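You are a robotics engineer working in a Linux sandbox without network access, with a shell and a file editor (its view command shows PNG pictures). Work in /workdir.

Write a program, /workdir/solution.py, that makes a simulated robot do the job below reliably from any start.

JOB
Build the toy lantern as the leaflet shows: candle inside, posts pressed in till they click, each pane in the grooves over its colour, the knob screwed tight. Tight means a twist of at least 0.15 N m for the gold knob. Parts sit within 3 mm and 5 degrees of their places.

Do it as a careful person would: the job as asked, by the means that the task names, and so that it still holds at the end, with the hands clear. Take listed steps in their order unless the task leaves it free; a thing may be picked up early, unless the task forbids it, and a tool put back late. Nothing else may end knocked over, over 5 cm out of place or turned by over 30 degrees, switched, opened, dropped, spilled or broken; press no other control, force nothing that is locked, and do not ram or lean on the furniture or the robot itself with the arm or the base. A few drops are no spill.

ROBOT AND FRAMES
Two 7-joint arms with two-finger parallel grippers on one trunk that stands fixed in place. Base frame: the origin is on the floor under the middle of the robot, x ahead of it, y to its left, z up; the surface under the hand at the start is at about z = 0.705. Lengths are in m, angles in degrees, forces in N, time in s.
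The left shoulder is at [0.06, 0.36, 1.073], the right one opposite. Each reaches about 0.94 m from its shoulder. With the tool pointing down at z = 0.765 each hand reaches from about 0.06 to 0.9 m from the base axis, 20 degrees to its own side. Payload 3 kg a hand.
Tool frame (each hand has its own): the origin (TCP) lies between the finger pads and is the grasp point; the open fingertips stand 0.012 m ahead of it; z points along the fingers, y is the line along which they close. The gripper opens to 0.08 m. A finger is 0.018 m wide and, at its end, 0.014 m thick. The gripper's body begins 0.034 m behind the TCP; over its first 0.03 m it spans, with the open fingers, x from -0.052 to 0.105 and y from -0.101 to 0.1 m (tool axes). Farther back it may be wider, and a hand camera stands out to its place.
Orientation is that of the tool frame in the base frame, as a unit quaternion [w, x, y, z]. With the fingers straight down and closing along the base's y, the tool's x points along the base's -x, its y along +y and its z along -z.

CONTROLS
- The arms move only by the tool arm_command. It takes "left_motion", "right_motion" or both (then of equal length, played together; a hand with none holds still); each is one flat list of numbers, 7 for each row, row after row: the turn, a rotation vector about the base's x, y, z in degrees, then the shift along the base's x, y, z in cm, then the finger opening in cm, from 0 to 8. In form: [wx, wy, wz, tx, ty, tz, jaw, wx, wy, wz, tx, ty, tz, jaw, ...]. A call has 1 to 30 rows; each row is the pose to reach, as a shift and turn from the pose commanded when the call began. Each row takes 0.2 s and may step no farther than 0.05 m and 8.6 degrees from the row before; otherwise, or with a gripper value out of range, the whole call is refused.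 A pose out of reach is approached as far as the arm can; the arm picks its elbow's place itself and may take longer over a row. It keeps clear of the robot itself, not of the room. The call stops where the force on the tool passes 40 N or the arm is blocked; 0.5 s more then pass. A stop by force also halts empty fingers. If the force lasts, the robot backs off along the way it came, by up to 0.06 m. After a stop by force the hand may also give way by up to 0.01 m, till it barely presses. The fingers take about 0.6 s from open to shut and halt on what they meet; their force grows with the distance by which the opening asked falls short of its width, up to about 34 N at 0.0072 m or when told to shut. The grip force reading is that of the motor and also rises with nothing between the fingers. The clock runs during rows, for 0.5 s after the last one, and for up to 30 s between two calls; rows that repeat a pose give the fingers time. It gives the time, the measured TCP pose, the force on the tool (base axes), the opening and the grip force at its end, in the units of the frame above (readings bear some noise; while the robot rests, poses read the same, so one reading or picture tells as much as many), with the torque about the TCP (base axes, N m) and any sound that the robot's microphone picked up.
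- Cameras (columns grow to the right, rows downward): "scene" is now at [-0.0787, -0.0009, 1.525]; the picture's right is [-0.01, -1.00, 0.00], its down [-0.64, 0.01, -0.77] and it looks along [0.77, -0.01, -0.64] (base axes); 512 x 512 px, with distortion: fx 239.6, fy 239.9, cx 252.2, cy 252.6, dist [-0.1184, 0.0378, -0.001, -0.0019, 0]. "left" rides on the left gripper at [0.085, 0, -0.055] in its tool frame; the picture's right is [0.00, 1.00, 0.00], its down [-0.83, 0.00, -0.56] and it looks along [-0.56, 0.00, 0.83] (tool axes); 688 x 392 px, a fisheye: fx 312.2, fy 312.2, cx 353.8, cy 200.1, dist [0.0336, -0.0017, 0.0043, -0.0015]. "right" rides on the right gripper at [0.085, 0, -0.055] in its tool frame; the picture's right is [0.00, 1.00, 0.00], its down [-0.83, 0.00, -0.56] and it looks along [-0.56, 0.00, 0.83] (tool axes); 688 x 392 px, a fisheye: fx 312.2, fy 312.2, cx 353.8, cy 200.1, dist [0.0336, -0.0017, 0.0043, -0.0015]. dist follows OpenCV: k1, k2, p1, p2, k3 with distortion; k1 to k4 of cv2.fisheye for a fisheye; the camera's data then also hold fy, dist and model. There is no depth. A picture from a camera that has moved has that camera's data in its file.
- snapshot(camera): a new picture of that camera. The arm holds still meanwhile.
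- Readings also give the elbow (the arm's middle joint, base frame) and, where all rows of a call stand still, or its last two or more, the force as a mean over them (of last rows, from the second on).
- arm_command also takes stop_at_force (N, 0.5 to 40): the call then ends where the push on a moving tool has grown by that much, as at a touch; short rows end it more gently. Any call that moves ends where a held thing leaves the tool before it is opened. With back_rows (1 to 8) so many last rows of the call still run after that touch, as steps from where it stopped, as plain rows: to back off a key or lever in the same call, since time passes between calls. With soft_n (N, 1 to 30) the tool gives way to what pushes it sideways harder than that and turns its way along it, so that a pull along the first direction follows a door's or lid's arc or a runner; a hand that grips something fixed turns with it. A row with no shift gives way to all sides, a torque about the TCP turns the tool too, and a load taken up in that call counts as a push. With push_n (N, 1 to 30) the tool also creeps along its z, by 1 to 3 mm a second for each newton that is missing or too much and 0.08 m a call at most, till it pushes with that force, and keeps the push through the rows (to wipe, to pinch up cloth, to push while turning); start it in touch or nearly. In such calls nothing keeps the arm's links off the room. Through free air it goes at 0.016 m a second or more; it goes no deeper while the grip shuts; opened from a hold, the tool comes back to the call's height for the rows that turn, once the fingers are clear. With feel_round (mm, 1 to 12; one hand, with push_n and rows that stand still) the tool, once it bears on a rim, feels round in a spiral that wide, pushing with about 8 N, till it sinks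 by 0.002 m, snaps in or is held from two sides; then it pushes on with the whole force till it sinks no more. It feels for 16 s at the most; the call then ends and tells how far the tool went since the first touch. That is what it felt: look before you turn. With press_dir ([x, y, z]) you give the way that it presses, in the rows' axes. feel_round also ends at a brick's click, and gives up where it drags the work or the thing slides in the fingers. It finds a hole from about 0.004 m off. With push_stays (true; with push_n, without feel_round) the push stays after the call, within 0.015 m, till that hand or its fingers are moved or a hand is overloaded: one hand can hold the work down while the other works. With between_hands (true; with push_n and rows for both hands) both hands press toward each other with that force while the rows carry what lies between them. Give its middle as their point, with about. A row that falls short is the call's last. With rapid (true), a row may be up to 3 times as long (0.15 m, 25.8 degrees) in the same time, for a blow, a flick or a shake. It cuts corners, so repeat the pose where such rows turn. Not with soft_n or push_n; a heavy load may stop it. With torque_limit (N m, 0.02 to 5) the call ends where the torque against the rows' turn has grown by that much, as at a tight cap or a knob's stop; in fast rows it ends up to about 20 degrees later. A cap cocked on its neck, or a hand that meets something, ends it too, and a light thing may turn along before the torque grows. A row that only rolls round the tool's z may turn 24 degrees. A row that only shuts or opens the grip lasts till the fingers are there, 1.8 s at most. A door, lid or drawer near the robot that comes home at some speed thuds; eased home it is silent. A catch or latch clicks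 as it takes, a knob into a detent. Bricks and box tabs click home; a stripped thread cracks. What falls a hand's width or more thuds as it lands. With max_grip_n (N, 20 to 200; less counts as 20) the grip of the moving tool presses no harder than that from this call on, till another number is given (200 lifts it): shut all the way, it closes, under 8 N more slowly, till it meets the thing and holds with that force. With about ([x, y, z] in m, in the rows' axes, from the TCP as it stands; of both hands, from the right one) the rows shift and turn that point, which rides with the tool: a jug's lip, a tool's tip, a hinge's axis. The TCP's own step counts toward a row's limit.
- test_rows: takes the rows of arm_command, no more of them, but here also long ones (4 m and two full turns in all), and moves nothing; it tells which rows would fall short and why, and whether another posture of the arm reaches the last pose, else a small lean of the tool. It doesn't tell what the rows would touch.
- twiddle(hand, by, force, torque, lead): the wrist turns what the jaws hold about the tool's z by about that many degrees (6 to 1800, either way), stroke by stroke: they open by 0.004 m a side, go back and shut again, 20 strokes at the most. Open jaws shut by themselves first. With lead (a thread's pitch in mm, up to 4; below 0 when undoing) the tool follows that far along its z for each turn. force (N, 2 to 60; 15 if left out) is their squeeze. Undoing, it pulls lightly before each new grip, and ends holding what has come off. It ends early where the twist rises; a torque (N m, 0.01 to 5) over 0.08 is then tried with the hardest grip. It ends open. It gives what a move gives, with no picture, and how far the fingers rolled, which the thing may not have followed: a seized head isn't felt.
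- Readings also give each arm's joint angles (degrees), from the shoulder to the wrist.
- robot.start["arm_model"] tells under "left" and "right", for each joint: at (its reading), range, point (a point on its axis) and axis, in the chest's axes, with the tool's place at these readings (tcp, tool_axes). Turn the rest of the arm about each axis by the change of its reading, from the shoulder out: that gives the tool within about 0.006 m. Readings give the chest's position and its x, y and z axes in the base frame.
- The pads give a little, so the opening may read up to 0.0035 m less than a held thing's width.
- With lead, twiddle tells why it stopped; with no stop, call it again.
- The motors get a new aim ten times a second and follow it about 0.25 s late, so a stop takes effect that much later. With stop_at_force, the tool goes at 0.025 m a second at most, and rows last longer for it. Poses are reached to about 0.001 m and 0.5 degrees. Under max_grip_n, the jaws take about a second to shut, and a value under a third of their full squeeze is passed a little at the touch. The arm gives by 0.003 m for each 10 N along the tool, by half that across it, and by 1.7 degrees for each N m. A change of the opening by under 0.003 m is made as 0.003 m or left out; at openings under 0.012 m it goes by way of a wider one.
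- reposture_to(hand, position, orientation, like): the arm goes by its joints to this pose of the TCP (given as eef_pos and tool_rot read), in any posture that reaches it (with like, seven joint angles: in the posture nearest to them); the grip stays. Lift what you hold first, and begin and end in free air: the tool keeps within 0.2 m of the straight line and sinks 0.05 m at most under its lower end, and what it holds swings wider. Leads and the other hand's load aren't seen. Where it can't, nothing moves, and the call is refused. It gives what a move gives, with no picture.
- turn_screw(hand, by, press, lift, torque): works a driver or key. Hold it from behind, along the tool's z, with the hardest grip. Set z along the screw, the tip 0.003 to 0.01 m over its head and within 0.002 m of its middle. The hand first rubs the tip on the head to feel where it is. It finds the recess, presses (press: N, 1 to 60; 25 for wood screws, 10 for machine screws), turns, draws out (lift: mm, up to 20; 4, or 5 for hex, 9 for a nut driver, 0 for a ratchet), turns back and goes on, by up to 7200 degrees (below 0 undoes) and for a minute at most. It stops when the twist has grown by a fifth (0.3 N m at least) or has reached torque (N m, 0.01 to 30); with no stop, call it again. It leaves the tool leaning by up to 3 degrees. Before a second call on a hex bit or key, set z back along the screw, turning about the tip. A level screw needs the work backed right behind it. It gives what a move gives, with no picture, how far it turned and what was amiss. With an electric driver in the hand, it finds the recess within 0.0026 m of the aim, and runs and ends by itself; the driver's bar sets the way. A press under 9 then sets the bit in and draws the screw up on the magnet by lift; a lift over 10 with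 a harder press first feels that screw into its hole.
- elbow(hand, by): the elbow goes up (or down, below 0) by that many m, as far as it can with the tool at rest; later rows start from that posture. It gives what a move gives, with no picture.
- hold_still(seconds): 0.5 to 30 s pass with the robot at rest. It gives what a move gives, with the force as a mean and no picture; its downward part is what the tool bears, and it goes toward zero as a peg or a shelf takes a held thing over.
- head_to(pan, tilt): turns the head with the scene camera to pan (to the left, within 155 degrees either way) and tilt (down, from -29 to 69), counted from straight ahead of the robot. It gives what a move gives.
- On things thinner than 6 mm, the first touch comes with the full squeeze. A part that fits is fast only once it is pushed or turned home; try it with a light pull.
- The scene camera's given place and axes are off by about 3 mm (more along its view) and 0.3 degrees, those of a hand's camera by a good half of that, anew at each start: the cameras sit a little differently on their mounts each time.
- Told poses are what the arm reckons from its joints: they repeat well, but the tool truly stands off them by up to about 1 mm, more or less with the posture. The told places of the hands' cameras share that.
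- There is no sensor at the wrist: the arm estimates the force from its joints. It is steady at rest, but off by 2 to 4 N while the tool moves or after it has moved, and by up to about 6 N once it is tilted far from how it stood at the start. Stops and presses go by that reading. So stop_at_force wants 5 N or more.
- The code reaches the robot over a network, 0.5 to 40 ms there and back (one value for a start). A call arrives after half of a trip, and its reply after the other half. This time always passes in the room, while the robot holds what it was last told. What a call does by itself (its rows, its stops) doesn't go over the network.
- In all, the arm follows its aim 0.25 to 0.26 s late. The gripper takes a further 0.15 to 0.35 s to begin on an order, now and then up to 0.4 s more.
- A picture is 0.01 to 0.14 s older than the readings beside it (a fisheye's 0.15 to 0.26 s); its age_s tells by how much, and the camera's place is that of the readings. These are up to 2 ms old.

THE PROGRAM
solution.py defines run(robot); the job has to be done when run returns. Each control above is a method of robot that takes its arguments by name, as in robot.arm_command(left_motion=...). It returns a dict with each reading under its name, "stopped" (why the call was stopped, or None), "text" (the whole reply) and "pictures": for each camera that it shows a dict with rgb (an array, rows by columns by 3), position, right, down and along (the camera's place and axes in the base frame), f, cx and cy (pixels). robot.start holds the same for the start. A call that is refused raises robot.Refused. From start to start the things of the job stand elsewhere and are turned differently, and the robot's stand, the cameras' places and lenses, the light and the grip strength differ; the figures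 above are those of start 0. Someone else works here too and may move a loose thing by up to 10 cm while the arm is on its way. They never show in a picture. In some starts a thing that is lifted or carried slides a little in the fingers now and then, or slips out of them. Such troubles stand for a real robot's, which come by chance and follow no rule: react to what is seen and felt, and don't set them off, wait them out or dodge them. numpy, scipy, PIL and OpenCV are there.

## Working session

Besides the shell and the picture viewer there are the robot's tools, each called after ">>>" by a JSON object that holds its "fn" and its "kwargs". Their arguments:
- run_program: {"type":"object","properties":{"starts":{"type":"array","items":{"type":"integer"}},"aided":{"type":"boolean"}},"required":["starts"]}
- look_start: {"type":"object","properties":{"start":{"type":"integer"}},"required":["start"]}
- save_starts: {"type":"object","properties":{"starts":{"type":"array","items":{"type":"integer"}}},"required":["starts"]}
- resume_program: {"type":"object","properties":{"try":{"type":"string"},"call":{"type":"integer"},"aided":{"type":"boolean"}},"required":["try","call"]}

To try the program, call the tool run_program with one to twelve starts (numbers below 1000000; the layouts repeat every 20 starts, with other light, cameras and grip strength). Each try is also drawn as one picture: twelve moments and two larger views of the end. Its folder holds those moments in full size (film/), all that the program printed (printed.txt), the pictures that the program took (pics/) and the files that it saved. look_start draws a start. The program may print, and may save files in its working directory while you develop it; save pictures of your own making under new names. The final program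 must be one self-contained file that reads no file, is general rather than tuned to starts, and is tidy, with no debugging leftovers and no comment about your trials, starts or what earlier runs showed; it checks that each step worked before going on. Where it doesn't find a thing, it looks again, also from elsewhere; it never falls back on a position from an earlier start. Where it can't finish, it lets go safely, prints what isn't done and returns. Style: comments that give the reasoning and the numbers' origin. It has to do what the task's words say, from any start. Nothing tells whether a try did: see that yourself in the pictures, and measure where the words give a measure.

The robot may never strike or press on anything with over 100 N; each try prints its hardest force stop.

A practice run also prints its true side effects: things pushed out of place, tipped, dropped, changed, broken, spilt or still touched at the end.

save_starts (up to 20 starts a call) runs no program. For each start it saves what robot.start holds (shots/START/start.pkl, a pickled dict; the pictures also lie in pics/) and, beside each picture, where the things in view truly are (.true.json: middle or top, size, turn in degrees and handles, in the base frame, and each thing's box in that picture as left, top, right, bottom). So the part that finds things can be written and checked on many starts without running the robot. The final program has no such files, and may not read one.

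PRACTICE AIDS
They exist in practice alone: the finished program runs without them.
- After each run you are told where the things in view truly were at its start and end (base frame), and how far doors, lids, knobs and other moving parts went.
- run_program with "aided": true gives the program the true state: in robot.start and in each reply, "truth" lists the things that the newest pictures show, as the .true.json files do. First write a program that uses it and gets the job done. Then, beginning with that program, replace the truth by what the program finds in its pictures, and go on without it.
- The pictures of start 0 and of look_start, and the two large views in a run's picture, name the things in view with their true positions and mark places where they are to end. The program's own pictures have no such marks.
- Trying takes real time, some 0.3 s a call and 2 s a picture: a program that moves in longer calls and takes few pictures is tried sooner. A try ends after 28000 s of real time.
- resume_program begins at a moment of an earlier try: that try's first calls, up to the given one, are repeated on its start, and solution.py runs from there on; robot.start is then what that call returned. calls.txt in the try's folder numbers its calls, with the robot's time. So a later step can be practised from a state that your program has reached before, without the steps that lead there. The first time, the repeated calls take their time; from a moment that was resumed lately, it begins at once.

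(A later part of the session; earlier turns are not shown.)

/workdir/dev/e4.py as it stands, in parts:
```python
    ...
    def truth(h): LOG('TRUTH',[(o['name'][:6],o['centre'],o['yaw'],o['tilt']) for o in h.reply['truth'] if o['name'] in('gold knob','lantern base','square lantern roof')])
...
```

```bash
cd /workdir && cat src/e_job.py
```

```text
# ---------------------------------------------------------------- the job

class GiveUp(Exception):
    """The job can't be finished; the message says why."""


SURVEY = ((0.46, 0.12), (0.66, 0.12), (0.66, 0.42), (0.46, 0.42))  # mirrored for the right hand
SURVEY_Z = 1.02  # over the leaflet, the tallest thing within reach
PITCH = 1.25 * MM  # of the knob's thread
SETTLE = 3  # rows at rest before a picture, which is up to 0.26 s older than the readings


class Job:
    def __init__(self, robot):
        self.hands = [Hand(robot, "left"), Hand(robot, "right")]
        self.scene = Scene()

    # ------------------------------------------------------------ getting about

    def cruise(self, hand, tool):
        """The TCP's height at which the hand, turned like this, and its part clear everything."""
        points = hand_points(0.08)
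        if hand.holds:
            points = np.concatenate([points, *[carry(hand.grip, piece.points) for piece in hand.holds.shape]])
        return self.scene.top() + 18 * MM - (points @ tool[2, :3]).min()

    def travel(self, hand, target, rest=SETTLE):
        """Up, across and down, with the other hand out of the way."""
        other = self.hands[hand is self.hands[0]]
        aside = max(0.42, target[1, 3] * other.side + 0.32)
        if other.now[1, 3] * other.side < aside - 0.04 or other.now[2, 3] < SURVEY_Z - 0.03:
            self.park(other, aside)
        return self.fly(hand, target, rest)

    def fly(self, hand, target, rest=0):
        z = max(self.cruise(hand, hand.now), self.cruise(hand, target))
        corners = [at_height(each, z) for each in (hand.now, target) if each[2, 3] < z - MM]
        return hand.go(*corners, target, rest=rest)

    def park(self, hand, aside=0.42):
        self.fly(hand, tool_at([0.46, aside * hand.side, SURVEY_Z], 0, 15))

    # ------------------------------------------------------------ looking

    def survey(self, shift=(0, 0)):
        """Pictures of the whole table by every empty hand, as (hand, view)."""
        views = []
        for hand in self.hands[::-1]:
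            if not hand.holds:
                hand.jaw = 0.08
                for x, y in SURVEY:
                    self.travel(hand, tool_at([x + shift[0], (y + shift[1]) * hand.side, SURVEY_Z], 0, 15), 2)
                    views.append((hand, hand.look()))
        return views

    def find_lantern(self):
        """Survey the table, from other places if need be, till the lantern is found."""
        for shift in ((0, 0), (-0.05, -0.16), (0.06, -0.08)):
            views = self.survey(shift)
            if self.scene.find_lantern([view for _, view in views]):
                return views
        raise GiveUp("the lantern's base is not to be seen")

    def begin(self):
        """Find the base, measure on it how each camera sits, then find the parts."""
        views = self.find_lantern()
        for hand in self.hands[::-1]:
            for _ in range(3):
                close = []
                for yaw in (0, 45 * hand.side, -45 * hand.side):
                    self.travel(hand, tool_at(self.scene.base[:3, 3] + 0.14 * UP, yaw))
                    close.append(hand.look())
                base, share = calibrate(hand, close, self.scene.base)
                if share > 0.7:
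                    self.scene.base = base
                    break
                hand.mount = np.zeros(6)
                views = self.find_lantern()
            else:
                raise GiveUp("the cameras could not be checked on the base")
        for hand, view in views:
            view.set_mount(hand.mount)
        self.scene.find_parts([view for _, view in views])

    def see_lantern(self, hand, view, shift):
        """Update the lantern's pose from a picture. Tells whether it is there."""
        scene = self.scene
        held = placed(hand.holds.shape, view.tool @ hand.grip) if hand.holds else []
        guess = pose([*scene.base[:2, 3], BASE_Z], turn(z=yaw_of(scene.base)))
        base, share = fit(scene.lantern, guess, [view], (shift, shift, 1, 0.1, 0.1, shift / 2),
                          (12, 6, 3, 2) if shift > 2 else (4, 2), held)
        if share > 0.5:
            scene.base = base
        return share > 0.5

    def see_grip(self, hand, view):
        """Check how the part lies in the fingers: it may have slid along the pads or swung between them."""
        kind, others = hand.holds, self.scene.near(hand.now)
        guess = view.tool @ hand.grip
        firm, firm_share = fit(kind.shape, guess, [view], (0.4, 0.3, 0.4, 0.3, 0.3, 0.5 * (kind.period > 0)), (4, 2), others)
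        slid, slid_share = fit(kind.shape, guess, [view], (4, 0.5, 5, 0.5, 6, 5 * (kind is ROOF)), (24, 12, 6, 3, 2), others)
        hand.grip = inverse(view.tool) @ (slid if slid_share > firm_share + 0.15 else firm)

    # ------------------------------------------------------------ picking

    def fetch(self, kind):
        """Take a part of this kind, and return the hand that holds it."""
        for attempt in range(5):
            parts = [part for part in self.scene.loose if part.kind is kind]
            if parts:
                part = min(parts, key=lambda each: apart(each.place, self.scene.base))
                hand, way = self.choose_grasp(part)
                if self.pick(hand, part, way):
                    return hand
            views = [view for _, view in self.survey((0.04 * (attempt % 2), -0.06 * (attempt % 3)))]
            self.scene.find_lantern(views)
            self.scene.find_parts(views)
        raise GiveUp(f"no {kind.name} could be found and picked up")

    def choose_grasp(self, part):
        """The hand, and the tool's turn against the part and its lean, that take the part most easily."""
        kind, relief = part.kind, Relief(self.scene.things(but=part), part.place[:3, 3])

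        def cost(choice):
            hand, way = choice
            across = hand.side * (part.place[1, 3] + 0.03) < 0
            return trouble(hand, part.grasp(*way), kind.opening, relief) + 200 * across

        return min(((hand, (yaw, lean)) for hand in self.hands for yaw in range(0, 360, kind.period or 15)
                    for lean in (0, 15, -15, 30, -30)), key=cost)

    def pick(self, hand, part, way):
        """Look at the part from above and from close by, take it and lift it. False if it isn't there."""
        kind = part.kind
        hand.jaw = kind.opening
        over = part.place[2, 3] + kind.top + 24 * MM  # the fingertips 12 mm over its top
        high = self.cruise(hand, part.grasp(*way))
        self.travel(hand, at_height(part.grasp(*way), high))
        views = []
        for height in (high, over)[:1 + (high > over + 0.03)]:
            if views:
                hand.go(at_height(part.grasp(*way), height), rest=SETTLE)
            views.append(hand.look())
            part.place, share = refine(kind, part.place, views, self.scene.near(part.place, but=part))
            if share < 0.5:
                return False
        hand.go(at_height(part.grasp(*way), over - 6 * MM), rest=1)
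        if not hand.go(part.grasp(*way), step=5 * MM, rest=1, stop_at_force=8):
            return False
        hand.set_jaw(0)
        if abs(hand.width - kind.width) > 3 * MM:
            hand.set_jaw(kind.opening)
            return False
        # The pads centre the part between them and turn its flats their way; only the roof,
        # held by its round rod, keeps its turn.
        point, closing, yaw = carry(part.place, kind.grasp * UP), hand.now[:3, 1], hand.yaw(hand.now)
        point -= closing * (closing @ (point - hand.now[:3, 3]))
        if kind is ROOF:
            yaw += wrap(yaw_of(part.place) - yaw, 90)
        hand.grip = inverse(hand.now) @ pose(point - kind.grasp * UP, turn(z=yaw))
        hand.holds = kind
        self.scene.loose.remove(part)
        hand.go(shifted(hand.now, 24 * MM * UP), step=8 * MM)
        return True

    # ------------------------------------------------------------ putting in

    def aim(self, hand, place):
        """Bring the part over its seat, measuring the lantern and the grip on the way.

        Returns the tool's pose with the part seated."""
        kind, scene = hand.holds, self.scene
        for _ in range(4):
            seats = [place @ pose(rotation=turn(z=yaw)) for yaw in range(0, 360, kind.period or 15)]
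            relief, liked = Relief(scene.things(), scene.base[:3, 3]), hand.middle + 110 if kind is KNOB else None
            chosen = min(seats, key=lambda each: trouble(hand, scene.base @ each @ inverse(hand.grip), kind.opening,
                                                         relief, liked))

            def seated():
                return scene.base @ chosen @ inverse(hand.grip)

            # The square roof hides what lies under it, so it is held aside for the first look.
            high = at_height(seated(), self.cruise(hand, seated()))
            self.travel(hand, shifted(high, 0.16 * (kind is ROOF) * high[:3, 1] * np.sign(high[1, 1]) * hand.side))
            view = hand.look()
            self.see_grip(hand, view)
            if not self.see_lantern(hand, view, 6):
                self.find_lantern()
                continue
            hover = shifted(seated(), (kind.entry + 10 * MM) * UP)
            hand.go(at_height(hover, max(hover[2, 3], hand.now[2, 3])), hover, rest=SETTLE)
            view = hand.look()
            self.see_grip(hand, view)
            if kind is ROOF or self.see_lantern(hand, view, 2):
                return seated()
        raise GiveUp("the lantern doesn't stay where it was seen")

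    def enter(self, hand, seated):
        """Start the part into its hole or grooves or onto the rod, feeling for it if it is blocked."""
        kind = hand.holds
        rim = seated[2, 3] + kind.entry
        hand.trim(at_height(seated, rim + 2.5 * MM))
        hand.go(at_height(seated, rim - min(kind.entry + 3 * MM, 14 * MM)), step=2 * MM, stop_at_force=5)
        # The knob's thread takes it 3.5 mm down the rod. Under a push the pads give nearly 2 mm.
        enough = 1.8 * MM if kind is KNOB else 3 * MM
        if rim - hand.now[2, 3] < enough:
            hand.play([hand.now] * 3, push_n=8, feel_round=3)
            return rim - hand.now[2, 3] > enough + 1.2 * MM
        return True

    def press_home(self, hand, seated):
        """Take a part that has entered the rest of the way down. Tells whether it is ready to be let go."""
        kind = hand.holds
        if kind is KNOB:
            return self.screw(hand, 6)
        # The rod's tip would meet the gripper before the bead is home: it slides the last 8 mm itself.
        end = seated[2, 3] + (8 * MM if kind is BEAD else -3 * MM)
        if hand.now[2, 3] > end + 5 * MM and not self.clicked(hand):
            hand.go(at_height(hand.now, end), step=5 * MM, stop_at_force=8)
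        if kind is POST:
            for force in (12, 20, 30, 38):
                if self.clicked(hand):
                    break
                hand.play([hand.now] * 8, push_n=force)
            return self.clicked(hand) or hand.now[2, 3] < seated[2, 3]
        if hand.now[2, 3] > end + 5 * MM:
            hand.play([hand.now] * 10, push_n=10)
        return True

    @staticmethod
    def clicked(hand):
        return "snap" in hand.reply["text"] or "click" in hand.reply["text"]

    def screw(self, hand, turns):
        """Run the knob down so many turns of thread in strokes of the wrist, and tighten it.

        The push keeps the light lantern from turning along: 15 N hold it against 0.37 N m."""
        start, turned, idle = hand.now, 0, [0.0]
        for _ in range(120):
            upright = tilt_of(hand.now) > 178.5
            room = hand.yaw(hand.now) - hand.middle + 145 if upright else 90 - turned
            free = (turns - 0.6) * 360 - turned
            if room < 35:
                self.regrip(hand, start[:3, 3] - min(turned / 360, turns) * PITCH * UP)
            elif free > 10:
                turned -= hand.roll(-min(room, free), 23 if upright else 8, push_n=6)
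            else:
                before = hand.yaw(hand.now)
                if self.tighten(hand, idle):
                    return True
                turned += before - hand.yaw(hand.now)
            if turned > (turns + 3) * 360:
                break
        return False

    def regrip(self, hand, middle):
        """Open, turn the wrist back as far as it goes and take the knob again."""
        hand.holds = None
        hand.set_jaw(KNOB.opening)
        hand.go(shifted(hand.now, 6 * MM * UP))  # a push leaves the arm's aim some mm deeper
        hand.roll(hand.middle + 145 - hand.yaw(hand.now), 23 if tilt_of(hand.now) > 178.5 else 8)
        hand.go(tool_at(middle, hand.middle + 145))
        hand.holds = KNOB
        hand.set_jaw(0)

    def tighten(self, hand, idle):
        """Turn on by 15 degrees, and tell whether the knob is tight.

        Each move shifts the twist's reading by chance, by some 0.09 N m. So a high reading is
        followed by small steps, and the mean of eight must lie 0.22 N m over the idle readings:
        the 0.15 N m asked for and twice the mean's scatter. The knob can't be overdone, since it
        slips in the fingers at about 0.35 N m."""
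        level, twists = np.median(idle), []
        while len(twists) < 8:
            hand.play([pose(hand.now[:3, 3], turn(z=-(2 if twists else 15) * share) @ hand.now[:3, :3])
                       for share in (0.5, 1, 1)], push_n=15)
            twists.append(hand.twist)
            if np.mean(twists) - level < 0.09 + 0.13 * len(twists) / 8:
                idle += twists
                return False
        hand.play([pose(hand.now[:3, 3], turn(z=4) @ hand.now[:3, :3])] * 6, push_n=6)  # take the strain off
        return True

    def let_go(self, hand, place):
        """Open in two steps, so as not to flick the part. Returns how high it stands over its seat
        (None if it isn't there)."""
        kind, hand.holds = hand.holds, None
        hand.set_jaw(hand.width + 5 * MM)
        hand.set_jaw(kind.opening)
        if kind in PANES:  # seen edge on so far: look at its face from across the lantern
            seat_now = self.scene.base @ place
            x, y = (seat_now - self.scene.base)[:2, 3]
            yaws = np.degrees(np.arctan2(y, x)) + np.array([-40, 40])
            tools = [tool_at(carry(seat_now, 0.14 * UP), yaw) for yaw in yaws]
            liked = (hand.yaw(hand.now) + hand.middle) / 2
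            hand.go(shifted(hand.now, 50 * MM * UP), min(tools, key=lambda tool: abs(hand.yaw(tool) - liked)), rest=SETTLE)
        view = hand.look()
        self.see_lantern(hand, view, 2)
        want = self.scene.base @ place
        found, share = fit(kind.shape, want, [view], (0.3, 0.3, 3, 0.3, 0.3, 0.3), others=self.scene.near(want))
        return found[2, 3] - want[2, 3] if share > 0.45 else None

    def build_in(self, kind, place):
        for _ in range(4):
            try:
                hand = self.fetch(kind)
                for _ in range(4):
                    seated = self.aim(hand, place)
                    if self.enter(hand, seated):
                        break
                else:
                    raise GiveUp(f"the {kind.name} doesn't go into its place")
                self.press_home(hand, seated)
                self.let_go(hand, place)
                self.scene.add(kind, place)
                hand.go(shifted(hand.now, 30 * MM * UP), step=10 * MM)
                return
            except Slipped:
                continue
        raise GiveUp(f"the {kind.name} keeps slipping out of the fingers")

    def build(self):
        self.begin()
        for kind, place in STEPS[len(self.scene.built):]:
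            self.build_in(kind, place)


def run(robot):
    job = Job(robot)
    try:
        job.build()
        print("The lantern is built and its knob is tight.")
    except GiveUp as reason:
        missing = ", ".join(kind.name for kind, _ in STEPS[len(job.scene.built):])
        print(f"Not finished: {reason}. Not built in: {missing}.")
    for hand in job.hands:
        job.park(hand)
```

```bash
cd /workdir && cat dev/hooks.py dev/build.sh dev/brief.py dev/resume.py dev/vis.py dev/moves.py dev/knobtruth.py; ls runs | tail -30
```

```text
# ======== dev hooks
import time as _time, json as _json, sys as _sys
_log = open('log.txt', 'w')
_state = {'pic': 0, 'calls': -2, 'quiet': 0}
def LOG(*a):
    _log.write(' '.join(str(x) for x in a) + '\n'); _log.flush()
np.set_printoptions(suppress=True, linewidth=200)
def p6(T):
    R = T[:3, :3] if T[2, 2] > -0.5 else T[:3, :3] @ DOWN
    return '[' + ' '.join(f'{x:.1f}' for x in np.r_[T[:3, 3]*1000, turn_of(R @ turn(z=-yaw_of(R)))[:2], yaw_of(R)]) + ']'
_take_in = Hand.take_in
_known = ('t:', 'left_', 'right_', 'left joints', 'right joints', 'chest', 'head pan', 'stop')
_last = {}
_TN = {'candle': 'toy candle', 'post': 'lantern post', 'red pane': 'red picture pane', 'yellow pane': 'yellow picture pane', 'square roof': 'square lantern roof', 'bead': 'green lantern bead', 'round roof': 'round lantern roof', 'knob': 'gold knob'}
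def _take(self, reply):
    try:
        return _take_in(self, reply)
    finally:
        if reply is not _last.get(self.name):
            _last[self.name] = reply
            _state['calls'] += 1
            extra = [l for l in reply['text'].split('\n') if l and not l.startswith(_known)]
            tr = ''
            if self.holds and 'truth' in reply:
                c = [o for o in reply['truth'] if o['name'] == _TN[self.holds.name]]
                if c:
                    o = min(c, key=lambda o: np.linalg.norm(np.array(o['centre']) - self.now[:3, 3]))
                    tr = f"T{np.round(carry(inverse(self.now), o['centre'])*1000).astype(int).tolist()} tilt {o['tilt']}"
            LOG(f"    c{_state['calls']} t{reply['t']:.0f}", self.name[0], p6(self.now), 'F', *reply[self.name+'_ft_force'], 'Tz', reply[self.name+'_torque'][2], 'w', round(self.width*1000, 1), (reply['stopped'] or '').split('; the comm')[0].replace('the force on the tool changed by as much as was asked','TOUCH').replace('stopped in ',''), extra or '', tr)
            if 'truth' in reply:
                with open('truth.txt', 'a') as f: f.write(_json.dumps([_state['calls'], [(o['name'], o.get('centre'), o.get('yaw'), o.get('tilt')) for o in reply['truth']]]) + '\n')
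Hand.take_in = _take
_look = Hand.look
def _lk(self):
    v = _look(self); _state['pic'] += 1; _state['calls'] += 1; v.number = _state['pic']
    with open('views.txt', 'a') as f: f.write(_json.dumps([v.number, self.name, self.width, list(self.mount)]) + '\n')
    return v
Hand.look = _lk
_fit = fit
def fit(shape, guess, views, spread, *a, **k):
    r = _fit(shape, guess, views, spread, *a, **k)
    who = _sys._getframe(1).f_code.co_name
    if not _state['quiet'] and who not in ('calibrate', '<listcomp>', 'refine'):
        LOG('   fit', who, [getattr(v, 'number', 0) for v in views], p6(r[0]), 'd', p6(inverse(guess) @ r[0]), f'{r[1]:.2f}')
        with open('fits.txt', 'a') as f: f.write(_json.dumps([who, [getattr(v, 'number', 0) for v in views], guess.tolist(), r[0].tolist(), r[1]]) + '\n')
    return r
_refine = refine
def refine(kind, guess, views, *a, **k):
    r = _refine(kind, guess, views, *a, **k)
    if not _state['quiet']: LOG('   refine', kind.name, [v.number for v in views], p6(r[0]), 'd', p6(inverse(guess) @ r[0]), f'{r[1]:.2f}')
    return r
import pickle as _pickle, base64 as _b64
_KINDS = {k.name: k for k in (CANDLE, POST, RED_PANE, YELLOW_PANE, ROOF, BEAD, ROUND_ROOF, KNOB)}
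def _dump(job, name):
    s = job.scene
    d = dict(base=s.base, built=len(s.built), loose=[(p.kind.name, p.place) for p in s.loose], trays={k: v[0][1] for k, v in s.trays.items()},
             hands=[dict(mount=h.mount, jaw=h.jaw, holds=h.holds and h.holds.name, grip=h.grip) for h in job.hands])
    with open('states.txt', 'a') as f: f.write(f"{_state['calls']} {name} {_b64.b64encode(_pickle.dumps(d)).decode()}\n")
def _restore(job, text):
    d = _pickle.loads(_b64.b64decode(text)); s = job.scene
    s.base = d['base']
    for k, p in STEPS[:d['built']]: s.add(k, p)
    s.loose = [Part(_KINDS[n], p) for n, p in d['loose']]
    s.trays = {k: placed((PANE_TRAY, POST_TRAY)[k], v) for k, v in d['trays'].items()}
    for h, e in zip(job.hands, d['hands']):
        h.mount, h.jaw, h.holds, h.grip = e['mount'], e['jaw'], _KINDS.get(e['holds']), e['grip']
def _wrap(cls, name, quiet=False, after=None):
    f = getattr(cls, name)
    def g(self, *a, **k):
        LOG('>', name, *[getattr(x, 'name', None) or getattr(getattr(x, 'kind', None), 'name', '') for x in a])
        _state['quiet'] += quiet
        if name in ('build_in', 'aim', 'enter', 'screw'): _dump(self, name)
        try: r = f(self, *a, **k)
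        finally: _state['quiet'] -= quiet
        if isinstance(r, (bool, np.bool_, float, str)) or after or name == 'let_go': LOG('<', name, round(r*1000, 1) if isinstance(r, float) else r if isinstance(r, (bool, np.bool_, str)) else '', after(self) if after else '')
        return r
    setattr(cls, name, g)
_wrap(Scene, 'find_lantern', True, lambda s: p6(s.base) if s.base is not None else '')
_wrap(Scene, 'find_parts', True, lambda s: ' '.join(p.kind.name + p6(p.place) for p in s.loose) + f' trays {len(s.trays)}')
for _n in [n for n, v in vars(Job).items() if callable(v) and not n.startswith('_') and not isinstance(v, staticmethod) and n not in ('cruise', 'travel', 'fly', 'park', 'see_lantern', 'see_grip', 'tighten')]:
    _wrap(Job, _n)
_calibrate = calibrate
def calibrate(hand, *a):
    r = _calibrate(hand, *a); LOG('   calibrated', hand.name, p6(r[0]), round(r[1], 2), np.round(hand.mount * [1e3, 1e3, 1e3, 1, 1, 1], 2)); return r
#!/bin/bash
cd /workdir
if [ "$1" = final ]; then cat src/*.py > solution.py; else cat src/*.py dev/hooks.py $1 > solution.py; fi
python3 -m py_compile solution.py
# one line per step: grip truth, fits, stops
import sys,re
for run in sys.argv[1:]:
    print('==',run)
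    steps=open(f'/workdir/runs/{run}/log.txt').read().split('> build_in ')[1:]
    for s in steps:
        name=s.split('\n')[0].strip()
        T=re.findall(r'T\[(.*?)\] tilt (\d+)',s)
        seq=[]
        for t,k in T:
            v=[int(x) for x in t.split(',')]
            if not seq or max(abs(a-b) for a,b in zip(v,seq[-1][0]))>1 or abs(int(k)-seq[-1][1])>1: seq.append((v,int(k)))
        ev=[l[2:].strip() for l in s.split('\n') if l.startswith('<') and (' False' in l or 'let_go' in l or 'check' in l)]
        if 'first touch' in s: ev.append('FEEL')
        if '> survey' in s: ev.append('SURVEY')
        if 'out of reach' in s: ev.append('REACH')
        ev+=re.findall(r"heard: [^']*",s)
        ref=re.findall(r'refine .* (\d\.\d\d)\n',s)
        print(f'{name:12s}',' '.join(ref),'|',' '.join(f'{v}{k}'.replace(' ','') for v,k in seq)[:110],'|',', '.join(ev)[:150])
# usage: resume.py run call  -> builds solution.py that goes on from the state saved at that call (build_in states)
import sys,subprocess
run,call=sys.argv[1:3]
L=[l.split() for l in open(f'/workdir/runs/{run}/states.txt')]
print([(l[0],l[1]) for l in L if l[1]=='build_in'])
l=[l for l in L if l[0]==call][0]
extra=open(sys.argv[3]).read() if len(sys.argv)>3 else ''
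open('/workdir/dev/r.py','w').write(f"\nJob.begin = lambda self: _restore(self, {l[2]!r})\n_STATE = {l[2]!r}\n"+extra)
subprocess.run(['/workdir/dev/build.sh','dev/r.py'])
import sys,glob,pickle,json,os
import numpy as np, cv2
from PIL import Image
G={}
src=''.join(open(f).read() for f in sorted(glob.glob('/workdir/src/*.py')))
exec(compile(src,'src_all','exec'),globals())
def loadpic(f):
    if f.endswith('.pkl'): return list(pickle.load(open(f,'rb'))['pictures'].values())[0]
    p=json.load(open(f[:-4]+'.json')); p['rgb']=np.array(Image.open(f).convert('RGB')); return p
def overlay(view,things,scale=2,crop=True,gain=130,hand=False,pad=25,edges=False,size=None):
    im=np.clip(view.rgb**0.8*gain,0,255).astype(np.uint8)
    P=[]
    for shape,place in things+([([p for p,_ in view.hand[1:]],view.tool)] if hand else []):
        for pc in shape:
            pts,px,n=outline(view,pc,place,2.0)
            hid=view.hidden(carry(place,pts),[(o,place) for o in shape if o is not pc],pc.colour) if pc.colour!='hand' else np.zeros(len(px),bool)
            P.append((px,hid))
    allp=np.concatenate([p for p,h in P])
    x0,y0,x1,y1=0,0,im.shape[1],im.shape[0]
    if crop:
        x0,y0=np.maximum(allp.min(0)-pad,0).astype(int); x1,y1=np.minimum(allp.max(0)+pad,[x1,y1]).astype(int)
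    if size: scale=size/max(x1-x0,y1-y0)
    im=cv2.resize(im[y0:y1,x0:x1],None,fx=scale,fy=scale,interpolation=cv2.INTER_CUBIC)
    for px,hid in P:
        for p,h in zip(px,hid):
            q=((p-[x0,y0]+.5)*scale-.5)
            if abs(q).max()<5000: cv2.circle(im,(int(q[0]*16),int(q[1]*16)),14 if not h else 6,(0,255,255) if not h else (0,0,255),-1,cv2.LINE_AA,4)
    return im[::-1,::-1]
def save(f,ims,cols=2):
    h=max(i.shape[0] for i in ims); w=max(i.shape[1] for i in ims)
    o=np.zeros((h*((len(ims)+cols-1)//cols),w*cols,3),np.uint8)
    for n,i in enumerate(ims): o[h*(n//cols):h*(n//cols)+i.shape[0],w*(n%cols):w*(n%cols)+i.shape[1]]=i
    Image.fromarray(o).save(f)
def p6(T): return np.round(np.r_[T[:3,3]*1000,turn_of(T[:3,:3]@turn(z=-yaw_of(T)))[:2],yaw_of(T)],2)
np.set_printoptions(suppress=True,linewidth=200)
def runviews(run,nums=None):
    d=glob.glob(f'/workdir/runs/{run}*')[0] if not os.path.isdir(run) else run
    fs=[f for f in sorted(glob.glob(d+'/pics/*.png'),key=lambda f:int(os.path.basename(f).split('_')[0])) if not os.path.basename(f).startswith('000')]
    out={}
    for l,f in zip(open(d+'/views.txt'),fs):
        n,h,w,m=json.loads(l)[:4]
        if nums is None or n in nums: out[n]=View(loadpic(f),w,np.array(m))
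    return out
# when did things move (truth)?  moves.py run [name-substring]
import sys,json,numpy as np
run=sys.argv[1]; key=sys.argv[2]
last={}
for l in open(f'/workdir/runs/{run}/truth.txt'):
    c,t=json.loads(l)
    for o in t:
        if key in o[0] and o[1]:
            p=last.get(o[0])
            if p is None or np.abs(np.array(p[1])-o[1]).max()>.0025 or abs(p[2]-o[2])>2.5: print(c,o); last[o[0]]=o
import sys,json,re
run=sys.argv[1]; n=int(sys.argv[2])
T={}
for l in open(f'/workdir/runs/{run}/truth.txt'):
    c,t=json.loads(l); T[c]={o[0]:o for o in t}
for l in open(f'/workdir/runs/{run}/log.txt').readlines()[-n:]:
    m=re.match(r'\s+c(\d+) t\d+ \w \[(.*?)\] F (.*?) Tz (\S+) w (\S+)(.*?)(T\[|$)',l)
    if m:
        t=T.get(int(m[1]),{})
        g=lambda k: t[k][2] if k in t else None
        k,r=g('gold knob'),g('square lantern roof')
        print(m[1],m[2].split()[2],m[2].split()[5],'Fz',m[3].split()[2],'Tz',m[4],'w',m[5],'knob',k,'roof',r,'rel',(k-r)%360 if None not in (k,r) else '',m[6].strip())
010_start2
011_start2
012_start2
013_start2
014_start2
015_start0
016_start21
016_start23
016_start24
016_start25
016_start26
016_start27
016_start28
016_start29
016_start30
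016_start31
017_start40
017_start43
018_start40
018_start43
019_start43
020_start44
020_start45
020_start46
020_start47
020_start48
020_start49
020_start56
020_start63
021_start47
```

View /workdir/start0/pics/000_scene.png

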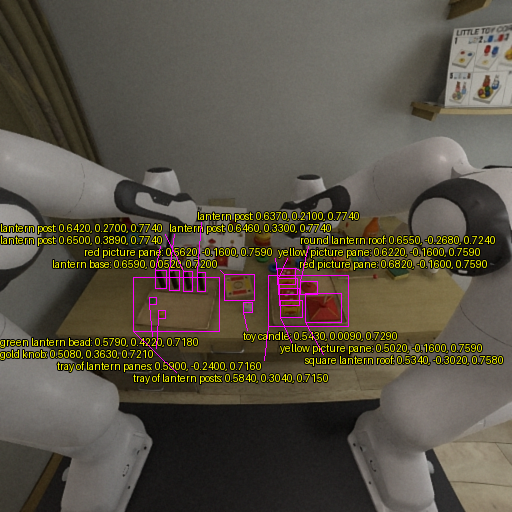

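```bash
cd /workdir && python3 dev/brief.py 020_start46 020_start47; grep -n "build_in post" runs/020_start46/log.txt | head; ls runs/020_start46; cat runs/020_start46/printed.txt
```

```text
== 020_start46
candle       0.99 0.99 | [0,0,1]0 | let_go 0.4
post         0.88 | [-1,0,40]0 | let_go 0.4, heard: snap
post         0.67 | [-3,0,41]0 | let_go 0.1, heard: snap
post         0.34 0.79 | [0,0,53]0 [0,0,52]15 | pick False, enter False, find_lantern False [637.8 15.4 729.6 -0.0 -0.0 66.5], find_lantern False [637.8 15.4 729.6 -0.0 -0.0 66.5], find_lantern Fals
== 020_start47
candle       1.00 0.94 | [0,0,-1]0 | let_go -0.0
post         0.89 | [0,0,39]0 | let_go 0.3, heard: snap
post         0.90 | [0,0,40]0 | let_go 0.3, heard: snap
post         0.89 | [0,1,39]0 | let_go -0.2, heard: snap
post         0.99 | [-1,1,40]0 | let_go 0.9, FEEL, heard: snap
red pane     0.88 0.81 | [-2,0,39]0 | let_go -0.3
red pane     0.92 0.82 | [-1,0,38]0 | let_go -0.8
yellow pane  0.97 0.97 0.93 0.97 | [-1,0,39]0 [1,1,39]1 | let_go -0.9
yellow pane  1.00 0.99 | [0,-1,39]0 [0,1,39]1 | let_go -1.4, SURVEY
square roof  0.93 0.94 | [-1,1,21]0 | let_go 0.9
bead         0.90 0.87 | [-1,0,8]0 | let_go 0.4, FEEL
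round roof   0.99 0.34 1.00 1.00 | [-3,0,19]0 [-1,1,19]0 | pick False, let_go 0.0, SURVEY
knob         0.93 0.76 | [0,0,3]0 [0,0,1]0 [2,0,-1]0 | let_go 1.4
64:> build_in post 
99:> build_in post 
133:> build_in post 
calls.txt
film
film.png
fits.txt
log.txt
pics
printed.txt
solution.py
states.txt
truth.txt
views.txt
Not finished: the lantern's base is not to be seen. Not built in: post, post, red pane, red pane, yellow pane, yellow pane, square roof, bead, round roof, knob.
```

```bash
cd /workdir && awk '/> build_in post/{n++} n==1' runs/020_start48/log.txt | cut -c1-190 | head -50; awk '/> build_in red pane/{n++} n==1' runs/020_start48/log.txt | cut -c1-190 | head -45
```

```text
> build_in post 
> fetch post
> choose_grasp post
> pick left post 
    c50 t82 l [606.0 150.1 864.4 -0.1 0.1 -88.2] F 0.2 1.0 1.6 Tz -0.05 w 36.5   
   refine post [20] [605.2 150.0 725.7 0.0 0.0 1.1] d [-0.5 -0.7 -0.1 0.0 0.0 -0.5] 0.86
    c52 t83 l [606.1 149.9 852.6 -0.1 0.1 -89.0] F 0.1 1.3 2.9 Tz 0.01 w 36.5   
    c53 t86 l [604.9 149.5 813.4 -0.1 0.1 -89.0] F -0.7 1.2 3.1 Tz 0.01 w 36.5   
    c54 t87 l [604.9 149.5 813.4 -0.1 0.1 -89.0] F -0.7 1.3 3.1 Tz 0.01 w 18.1   
    c55 t88 l [605.0 149.8 836.9 -0.1 0.1 -88.9] F -1.5 0.8 0.0 Tz -0.1 w 18.1   T[0, 0, 39] tilt 0
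< pick True 
> aim left 
    c56 t91 l [586.1 -102.3 951.9 0.0 0.0 -60.8] F -0.9 1.4 1.4 Tz -0.14 w 18.1   T[0, 0, 39] tilt 0
   fit see_grip [21] [585.6 -101.7 864.3 0.1 0.2 -60.9] d [0.3 0.0 0.1 -0.3 0.1 -0.0] 0.93
   fit see_grip [21] [585.8 -102.0 863.8 -0.1 0.1 -60.9] d [0.7 -0.0 -0.4 -0.3 -0.2 0.0] 0.93
   fit see_lantern [21] [602.1 -44.9 728.4 0.0 -0.0 29.3] d [-0.3 0.1 -0.6 0.0 -0.0 0.1] 0.98
    c58 t93 l [586.3 -102.7 838.2 0.0 0.0 -60.8] F 0.0 0.9 1.6 Tz -0.12 w 18.1   T[0, 0, 39] tilt 0
   fit see_grip [22] [585.9 -102.2 750.2 0.1 0.3 -60.9] d [0.0 -0.0 -0.0 -0.1 0.0 0.0] 0.90
   fit see_grip [22] [585.9 -102.4 749.8 -0.0 0.2 -60.9] d [0.2 -0.1 -0.5 -0.1 -0.1 0.0] 0.92
   fit see_lantern [22] [602.1 -45.0 728.6 0.1 -0.0 29.3] d [0.0 -0.1 -0.4 0.0 -0.1 -0.0] 0.97
> enter left 
    c60 t94 l [585.6 -102.7 830.8 0.0 -0.4 -60.3] F 0.0 1.7 2.8 Tz 0.03 w 18.1   T[0, 0, 39] tilt 0
    c61 t97 l [586.2 -103.0 817.6 -0.1 -0.4 -60.8] F -0.1 0.9 2.5 Tz 0.01 w 18.1 row 9 (left hand): TOUCH  T[0, 0, 40] tilt 0
< enter True 
> press_home left 
    c62 t99 l [586.4 -103.0 816.3 -0.0 -0.3 -60.8] F -2.8 1.4 11.2 Tz 0.03 w 18.1  ['heard: snap'] T[0, 0, 39] tilt 0
< press_home True 
> let_go left 
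    c63 t101 l [586.3 -103.0 816.3 -0.0 -0.3 -60.8] F 0.0 0.7 2.1 Tz 0.04 w 23.0   
    c64 t102 l [586.3 -103.0 816.3 -0.0 -0.3 -60.8] F 0.0 0.8 2.1 Tz 0.04 w 35.9   
   fit see_lantern [23] [602.3 -44.9 728.8 0.1 -0.1 29.2] d [0.2 0.0 -0.2 0.0 -0.1 -0.1] 0.98
   fit let_go [23] [586.2 -102.0 728.8 -0.0 0.1 29.2] d [0.0 -0.1 0.0 0.0 0.1 -0.0] 0.92
< let_go 0.0 
    c66 t104 l [585.7 -102.3 841.1 -0.0 -0.3 -60.8] F 0.8 1.6 0.5 Tz -0.15 w 35.9   
> build_in red pane 
> fetch red pane
> choose_grasp red pane
> pick right red pane 
    c121 t183 l [459.9 420.3 1019.3 -0.1 14.9 0.1] F -0.2 1.4 0.9 Tz 0.0 w 35.9   
    c122 t187 r [633.7 -259.2 866.3 -0.0 -0.3 89.8] F -0.5 0.2 -1.4 Tz 0.04 w 22.2   
   refine red pane [36] [630.7 -260.4 709.8 0.0 1.5 89.0] d [-0.7 1.2 0.0 0.6 -0.0 -0.9] 0.99
    c124 t188 r [633.1 -260.0 831.4 0.1 0.2 89.4] F -0.7 0.3 -0.7 Tz 0.06 w 22.2   
   refine red pane [36, 37] [630.5 -260.3 709.6 0.0 1.6 89.0] d [0.1 0.2 -0.2 0.1 -0.0 -0.0] 0.94
    c126 t190 r [632.6 -260.0 825.7 -0.3 0.0 89.0] F 0.6 0.0 -0.7 Tz -0.05 w 22.2   
    c127 t191 r [633.4 -259.5 798.1 -0.3 -0.2 89.0] F 0.2 0.4 -0.1 Tz 0.08 w 22.2   
    c128 t193 r [633.3 -259.5 798.2 -0.3 0.0 89.0] F 0.5 0.4 -0.2 Tz 0.02 w 4.0   
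    c129 t194 r [632.8 -260.2 821.5 -0.3 0.0 89.0] F 0.8 -0.5 -1.6 Tz 0.01 w 4.0   T[1, 0, 40] tilt 0
< pick True 
> aim right 
    c130 t198 r [582.4 -6.6 943.5 -0.1 -0.1 29.3] F 0.5 1.4 -1.9 Tz 0.03 w 4.0   T[1, 0, 39] tilt 0
   fit see_grip [38] [582.4 -7.4 855.2 0.2 -0.5 28.8] d [-0.1 0.2 0.1 -0.0 -0.0 -0.3] 0.70
   fit see_grip [38] [573.7 -11.9 854.9 -3.1 5.5 29.2] d [-9.9 0.5 -0.0 0.1 6.8 0.0] 0.62
   fit see_lantern [38] [601.7 -46.1 728.7 -0.0 0.1 29.1] d [-1.2 -1.2 -0.3 -0.0 0.1 -0.2] 0.87
    c132 t199 r [581.8 -8.8 927.3 -0.0 0.5 29.7] F -0.2 0.9 -1.4 Tz -0.01 w 4.0   T[1, 0, 39] tilt 0
   fit see_grip [39] [580.5 -9.9 838.9 0.2 0.1 29.3] d [-0.1 0.0 0.1 0.0 -0.1 -0.0] 0.65
   fit see_grip [39] [577.4 -11.5 840.8 -0.5 1.4 29.3] d [-3.7 0.1 2.0 0.1 1.4 0.0] 0.69
   fit see_lantern [39] [601.7 -45.8 728.7 -0.0 0.0 29.1] d [0.2 0.2 -0.3 0.0 0.0 -0.0] 0.90
> enter right 
    c134 t200 r [582.9 -8.0 918.9 -0.6 0.5 29.2] F -0.2 1.1 -1.8 Tz 0.0 w 4.0   T[1, 0, 39] tilt 1
    c135 t202 r [583.0 -8.1 920.0 -0.1 0.6 29.7] F -0.5 2.3 -1.8 Tz -0.02 w 4.0   T[0, 0, 39] tilt 0
    c136 t204 r [582.8 -8.8 903.3 -0.1 0.6 29.7] F 0.5 0.6 -0.2 Tz 0.03 w 4.0   T[1, 1, 39] tilt 0
< enter True 
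> press_home right 
    c137 t208 r [582.4 -8.2 817.1 -0.1 0.1 29.7] F -1.4 -0.8 4.2 Tz 0.01 w 4.0   T[2, 0, 39] tilt 0
< press_home True 
> let_go right 
    c138 t210 r [582.4 -8.1 817.1 -0.1 0.1 29.7] F 0.1 0.2 -1.4 Tz 0.03 w 10.1   
    c139 t211 r [582.4 -8.1 817.1 -0.1 0.1 29.7] F 0.1 0.2 -1.4 Tz 0.02 w 22.0   
    c140 t214 r [581.4 -10.2 865.5 -0.2 -0.1 78.7] F -0.1 0.3 -2.0 Tz -0.01 w 22.0   
   fit see_lantern [40] [601.8 -45.5 728.9 -0.1 -0.0 29.1] d [0.2 0.2 -0.1 -0.1 0.0 -0.0] 0.80
   fit let_go [40] [581.4 -8.8 728.3 -0.1 -0.0 29.1] d [0.0 -0.0 -0.5 0.0 -0.0 0.0] 1.00
< let_go -0.5 
    c142 t215 r [581.0 -10.3 895.3 -0.2 -0.1 78.7] F -0.4 0.4 -0.8 Tz 0.11 w 22.0   
```

```bash
cd /workdir && for r in 45 63 47 48 49; do echo == $r; awk '/> build_in knob/{n++} n==1' runs/020_start$r/log.txt | awk '/> enter/{m++} m==1' | cut -c1-330 | head -7; done; grep -h "first touch" runs/0*/log.txt | sed 's/.*w [0-9.]* //' | cut -c1-260 | head -20
```

```text
== 45
> enter left 
    c280 t417 l [567.8 -128.3 942.7 0.2 -0.2 36.8] F -0.6 -1.5 1.8 Tz 0.03 w 26.9   T[1, 0, 4] tilt 0
    c281 t418 l [567.0 -126.8 941.6 0.8 0.1 36.8] F 0.2 -1.0 0.9 Tz -0.11 w 26.9   T[0, 0, 5] tilt 1
    c282 t420 l [567.5 -127.6 938.0 0.5 -0.1 36.8] F 0.4 -0.4 1.3 Tz -0.05 w 26.9 row 5 (left hand): TOUCH  T[1, 0, 4] tilt 0
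    c283 t437 l [566.6 -129.2 938.4 0.6 -0.3 36.4] F 1.3 3.6 7.8 Tz -0.07 w 26.9  ['the left tool went since the first touch: [-0.001, -0.0017, 0.0003]'] T[0, 0, 4] tilt 0
< enter False 
> aim left 
== 63
> enter right 
    c279 t424 r [503.1 65.5 941.3 -0.3 0.1 -175.0] F 0.2 -2.3 0.0 Tz 0.15 w 27.0   T[1, 0, 2] tilt 0
    c280 t426 r [503.1 65.3 936.8 -0.0 0.2 -175.0] F 0.3 -1.7 0.9 Tz 0.17 w 27.0 row 5 (right hand): TOUCH  T[1, 0, 3] tilt 0
    c281 t443 r [503.4 63.1 936.5 0.2 0.1 -173.7] F 0.4 2.5 7.5 Tz 0.06 w 27.0  ['the right tool went since the first touch: [0.0002, -0.0024, -0.0002]'] T[1, 0, 2] tilt 0
< enter False 
> aim right 
    c282 t444 r [502.8 63.4 952.7 -0.5 0.1 -176.1] F -1.3 -1.3 -2.5 Tz -0.1 w 27.0   T[0, 0, 3] tilt 0
== 47
> enter left 
    c323 t480 l [522.5 -76.7 941.5 0.4 0.3 38.6] F 0.6 0.0 0.6 Tz 0.1 w 27.0   T[-1, 0, 4] tilt 0
    c324 t481 l [522.7 -76.3 941.5 -0.1 0.4 38.1] F 0.0 0.0 1.2 Tz 0.09 w 27.0   T[0, 0, 3] tilt 0
    c325 t483 l [522.6 -76.2 936.8 -0.1 0.3 37.9] F -0.4 1.0 1.8 Tz 0.09 w 27.0 row 5 (left hand): TOUCH  T[0, 0, 3] tilt 0
< enter True 
> press_home left 
> screw left 
== 48
> enter left 
    c282 t424 l [602.3 -45.6 941.0 0.1 0.4 29.5] F -0.3 1.9 1.2 Tz -0.07 w 27.0   T[0, 0, 2] tilt 0
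    c283 t425 l [603.0 -45.4 936.9 0.2 0.4 29.5] F -0.1 1.1 -0.4 Tz 0.14 w 27.0 row 5 (left hand): TOUCH  T[1, 0, 2] tilt 0
    c284 t442 l [603.6 -46.0 935.2 -0.1 0.1 29.5] F -4.5 3.9 9.4 Tz 0.04 w 27.0  ['the left tool went since the first touch: [0.001, -0.0003, -0.0007]'] T[1, -1, 1] tilt 0
< enter True 
> press_home left 
> screw left 
== 49
> enter left 
    c305 t454 l [488.7 20.6 942.5 0.3 0.1 37.1] F -1.0 -0.2 0.7 Tz 0.12 w 27.3   T[0, 1, 4] tilt 1
    c306 t456 l [488.6 19.6 942.4 -0.2 -0.4 36.6] F -1.3 -1.2 -0.4 Tz -0.03 w 27.3   T[0, 1, 3] tilt 0
    c307 t457 l [488.4 19.5 940.6 -0.2 -0.4 36.6] F -2.1 -1.0 0.3 Tz -0.01 w 27.3 row 3 (left hand): TOUCH  T[1, 0, 3] tilt 0
    c308 t474 l [489.5 21.8 936.5 -0.2 -0.2 38.2] F 1.7 0.5 7.6 Tz 0.07 w 26.9  ['the left tool went since the first touch: [0.0008, 0.0025, -0.0041]'] T[0, 0, 2] tilt 0
< enter True 
> press_home left 
(left hand): it sank and bears again, or is held from two sides; the commanded pose is now the measured one']
(left hand): it sank and bears again, or is held from two sides ['the left tool went since the first touch: [0.0003, -0.0002, -0.0095]']
(left hand): it sank and bears again, or is held from two sides ['the left tool went since the first touch: [-0.0001, -0.0008, -0.0111]', 'heard: snap']
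(left hand): it sank and bears again, or is held from two sides ['the left tool went since the first touch: [-0.0007, 0.0002, -0.0104]', 'heard: snap']
(left hand): it sank and bears again, or is held from two sides ['the left tool went since the first touch: [0.0004, 0.0007, -0.0004]', 'heard: snap']
g 32.3  ['the left tool went since the first touch: [-0.0016, -0.001, -0.0001]']
g 32.0  ['the left tool went since the first touch: [-0.0008, -0.0001, -0.0012]']
(left hand): it sank and bears again, or is held from two sides ['the left tool went since the first touch: [-0.0006, 0.0002, -0.011]', 'heard: snap'] T[0, 1, 40] tilt 0
(left hand): it sank and bears again, or is held from two sides ['the left tool went since the first touch: [-0.0006, 0.0006, -0.0105]', 'heard: snap'] T[0, 0, 40] tilt 0
(left hand): it sank and bears again, or is held from two sides ['the left tool went since the first touch: [-0.0004, 0.0003, -0.0007]', 'heard: snap'] T[1, 0, 40] tilt 0
(left hand): it sank and bears again, or is held from two sides ['the left tool went since the first touch: [-0.0011, 0.0012, -0.0105]', 'heard: snap'] T[2, -1, 40] tilt 0
(left hand): it sank and bears again, or is held from two sides ['the left tool went since the first touch: [-0.0003, -0.0005, -0.0008]', 'heard: snap'] T[-1, 0, 41] tilt 0
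 ['the left tool went since the first touch: [-0.001, -0.0017, 0.0003]'] T[0, 0, 4] tilt 0
(left hand): it sank and bears again, or is held from two sides ['the left tool went since the first touch: [-0.0012, 0.0017, -0.001]', 'heard: snap'] T[1, 0, 52] tilt 0
(left hand): it sank and bears again, or is held from two sides ['the left tool went since the first touch: [-0.0009, -0.0004, -0.0008]', 'heard: snap'] T[-1, 0, 40] tilt 0
(left hand): it sank and bears again, or is held from two sides ['the left tool went since the first touch: [0.0007, -0.0001, -0.0496]'] T[-1, 1, 9] tilt 0
 ['the left tool went since the first touch: [0.001, -0.0003, -0.0007]'] T[1, -1, 1] tilt 0
(left hand): it sank and bears again, or is held from two sides ['the left tool went since the first touch: [-0.0004, 0.0, -0.0107]', 'heard: snap'] T[2, 0, 40] tilt 0
(left hand): it sank and bears again, or is held from two sides ['the left tool went since the first touch: [-0.0002, 0.0004, -0.0008]', 'heard: snap'] T[1, 1, 40] tilt 0
(left hand): it sank and bears again, or is held from two sides ['the left tool went since the first touch: [0.0002, -0.0001, -0.0008]', 'heard: snap'] T[2, 1, 40] tilt 0
```

```bash
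cd /workdir && awk '/> build_in post/{n++} n==3' runs/020_start46/log.txt | cut -c1-250 | head -42
```

```text
> build_in post 
> fetch post
> choose_grasp post
> pick left post 
    c84 t129 l [656.9 359.0 867.3 -0.3 0.0 -94.3] F 1.1 -0.5 -1.5 Tz -0.15 w 36.0   
   refine post [28] [663.3 374.1 725.9 0.0 0.0 -40.1] d [5.8 15.4 0.1 0.0 0.0 -35.6] 0.34
< pick False 
> survey 
    c86 t133 l [459.7 420.1 1020.5 0.0 15.2 0.0] F -0.4 -1.2 -1.2 Tz -0.06 w 36.0   
    c87 t136 r [458.9 -121.4 1020.1 -0.1 14.9 -0.0] F -0.9 0.0 -1.4 Tz 0.07 w 80.0   
    c89 t138 r [661.3 -120.0 1020.0 -0.1 14.9 -0.0] F -0.9 -0.4 -0.5 Tz 0.01 w 80.0   
    c91 t141 r [660.4 -420.2 1019.7 0.1 15.1 0.1] F 0.0 0.3 0.0 Tz 0.05 w 80.0   
    c93 t143 r [460.8 -420.6 1020.2 0.1 15.1 0.1] F 0.3 -0.1 -1.8 Tz -0.02 w 80.0   
    c95 t145 l [460.1 119.5 1019.9 0.0 15.1 0.0] F -0.1 0.0 -1.0 Tz 0.07 w 79.6   
    c97 t147 l [659.6 120.2 1020.0 0.1 14.9 -0.1] F -0.5 0.5 -1.7 Tz -0.06 w 79.6   
    c99 t150 l [658.9 420.1 1020.6 0.0 14.9 -0.1] F -0.5 -1.8 -1.4 Tz -0.02 w 79.6   
    c101 t152 l [460.0 418.9 1020.1 -0.0 14.9 0.4] F -0.2 0.0 -1.1 Tz 0.12 w 79.6   
> find_lantern 
< find_lantern True [636.2 15.6 730.5 0.0 0.0 66.7]
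> find_parts 
< find_parts  post[667.2 359.4 725.9 0.0 0.0 -14.1] post[686.3 417.4 726.0 0.0 0.0 -6.3] red pane[558.4 -159.3 709.7 0.0 2.2 89.9] yellow pane[499.7 -159.6 709.7 -0.0 1.3 90.0] red pane[681.0 -159.5 710.4 -0.0 0.4 90.1] yellow pane[620.5 -159.4 710.1
> choose_grasp post
> pick left post 
    c103 t164 l [667.2 359.6 868.5 0.1 0.1 -104.1] F -0.4 0.6 -1.0 Tz -0.02 w 36.3   
   refine post [37] [666.7 360.9 726.0 0.0 0.0 -11.3] d [-0.9 1.3 0.0 0.0 0.0 2.8] 0.79
    c105 t166 l [666.0 360.3 852.5 0.1 -0.3 -101.4] F -1.0 1.0 -0.1 Tz -0.02 w 36.3   
    c106 t168 l [666.7 360.7 813.0 0.2 0.3 -100.9] F -0.3 -0.7 -0.4 Tz -0.12 w 36.3   
    c107 t169 l [666.6 360.6 813.2 0.2 0.1 -100.9] F -0.7 -1.0 0.0 Tz -0.06 w 18.1   
    c108 t170 l [666.8 360.7 837.7 0.2 0.1 -101.0] F -0.6 0.1 -2.2 Tz -0.07 w 17.5   T[0, 0, 53] tilt 0
< pick True 
> aim left 
    c109 t174 l [613.9 70.8 955.0 -0.2 -0.2 -23.3] F 0.0 -0.9 -1.4 Tz -0.12 w 17.5   T[0, 0, 52] tilt 0
   fit see_grip [38] [614.9 70.5 867.9 -0.2 -0.3 -23.2] d [0.1 -0.3 0.0 -0.2 0.0 0.1] 0.88
   fit see_grip [38] [615.0 70.4 855.3 -0.3 -0.3 -23.3] d [0.2 -0.4 -12.6 -0.2 0.0 -0.0] 0.95
   fit see_lantern [38] [638.6 15.3 728.6 0.0 0.0 66.8] d [0.7 -2.3 -0.4 0.0 0.0 0.1] 0.91
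    c111 t176 l [616.4 70.2 838.0 0.3 0.4 -23.3] F -0.4 0.1 -0.3 Tz -0.24 w 17.5   T[0, 0, 52] tilt 0
   fit see_grip [39] [616.6 70.6 750.8 0.2 0.3 -23.2] d [0.2 -0.0 0.0 -0.0 0.1 0.0] 0.83
   fit see_grip [39] [616.5 70.6 738.1 0.2 0.4 -23.2] d [0.2 -0.1 -12.7 -0.1 0.1 -0.0] 0.94
   fit see_lantern [39] [637.8 15.4 729.6 -0.0 -0.0 66.5] d [-0.2 0.8 0.6 -0.0 0.0 -0.2] 0.95
> enter left 
    c113 t177 l [615.1 71.0 831.6 -0.1 -0.1 -23.8] F -0.2 -0.8 -1.1 Tz 0.07 w 17.5   T[0, 0, 53] tilt 1
    c114 t178 l [615.7 71.1 831.2 -0.1 0.0 -23.8] F -0.9 -0.7 -1.1 Tz 0.18 w 17.5   T[0, 0, 52] tilt 0
```

```bash
cd /workdir && python3 - <<'E'
import json,numpy as np
last=None
for l in open('runs/020_start46/truth.txt'):
    c,t=json.loads(l)
    if c in (0,50,60,70,75,80,83,84,86,101,103,105,106,107,108,109):
        print(c,[(o[0][-5:],[round(x*1000) for x in o[1]],o[2],o[3]) for o in t if ('post' in o[0]) and o[1] and o[1][1]>.15])
E
awk '/> build_in post/{n++} n==2' runs/020_start46/log.txt | cut -c1-200 | head -12
```

```text
0 [(' post', [657, 421, 774], -92.0, 0), (' post', [656, 361, 774], -92.0, 0), (' post', [654, 301, 774], -92.0, 0), (' post', [652, 241, 774], -92.0, 0), ('posts', [595, 333, 715], -92.0, 0)]
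60 [(' post', [657, 421, 774], -92.0, 0), (' post', [656, 361, 774], -92.0, 0), (' post', [654, 301, 774], -92.0, 0)]
70 [(' post', [657, 421, 774], -92.0, 0), (' post', [656, 361, 774], -92.0, 0), (' post', [654, 301, 774], -92.0, 0), ('posts', [595, 333, 715], -92.0, 0)]
75 [(' post', [687, 418, 775], -101.0, 10), (' post', [666, 361, 774], -101.0, 0)]
80 [(' post', [687, 418, 775], -101.0, 10), (' post', [666, 361, 774], -101.0, 0)]
83 [(' post', [687, 418, 775], -101.0, 10), (' post', [666, 361, 774], -101.0, 0)]
84 [(' post', [687, 418, 775], -101.0, 10), (' post', [666, 361, 774], -101.0, 0), ('posts', [602, 343, 715], -101.0, 0)]
86 [(' post', [687, 418, 775], -101.0, 10), (' post', [666, 361, 774], -101.0, 0), ('posts', [602, 343, 715], -101.0, 0)]
101 [(' post', [687, 418, 775], -101.0, 10), (' post', [666, 361, 774], -101.0, 0), ('posts', [602, 343, 715], -101.0, 0)]
103 [(' post', [687, 418, 775], -101.0, 10), (' post', [666, 361, 774], -101.0, 0), ('posts', [602, 343, 715], -101.0, 0)]
105 [(' post', [687, 418, 775], -101.0, 10), (' post', [666, 361, 774], -101.0, 0), ('posts', [602, 343, 715], -101.0, 0)]
106 [(' post', [687, 418, 775], -101.0, 10), (' post', [666, 361, 774], -101.0, 0), ('posts', [602, 343, 715], -101.0, 0)]
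107 [(' post', [687, 418, 775], -101.0, 10), (' post', [666, 361, 774], -99.0, 0), ('posts', [602, 343, 715], -101.0, 0)]
108 [(' post', [687, 418, 775], -101.0, 10), (' post', [667, 361, 785], -101.0, 0), ('posts', [602, 343, 715], -101.0, 0)]
109 [(' post', [678, 420, 774], -101.0, 0), ('posts', [602, 343, 715], -101.0, 0)]
> build_in post 
> fetch post
> choose_grasp post
> pick left post 
    c67 t104 l [654.9 298.9 867.6 -0.2 0.1 56.9] F -0.5 -1.4 -0.7 Tz 0.02 w 36.0   
   refine post [24] [653.5 299.1 725.9 0.0 0.0 69.9] d [-0.6 0.8 -0.1 0.0 0.0 12.8] 0.67
    c69 t106 l [653.0 299.3 852.4 0.1 0.1 70.0] F 0.2 -0.4 -0.5 Tz -0.1 w 36.0   
    c70 t108 l [653.5 299.4 814.3 0.1 -0.2 70.0] F -0.2 -0.5 -0.8 Tz -0.13 w 36.0   
    c71 t109 l [653.3 299.2 814.2 0.0 -0.3 70.3] F -0.5 -1.7 -0.9 Tz 0.07 w 19.6   
    c72 t110 l [653.8 299.6 837.5 0.1 -0.2 70.0] F 0.2 0.1 -1.2 Tz -0.09 w 18.0   T[-3, 0, 41] tilt 0
< pick True 
> aim left 
```

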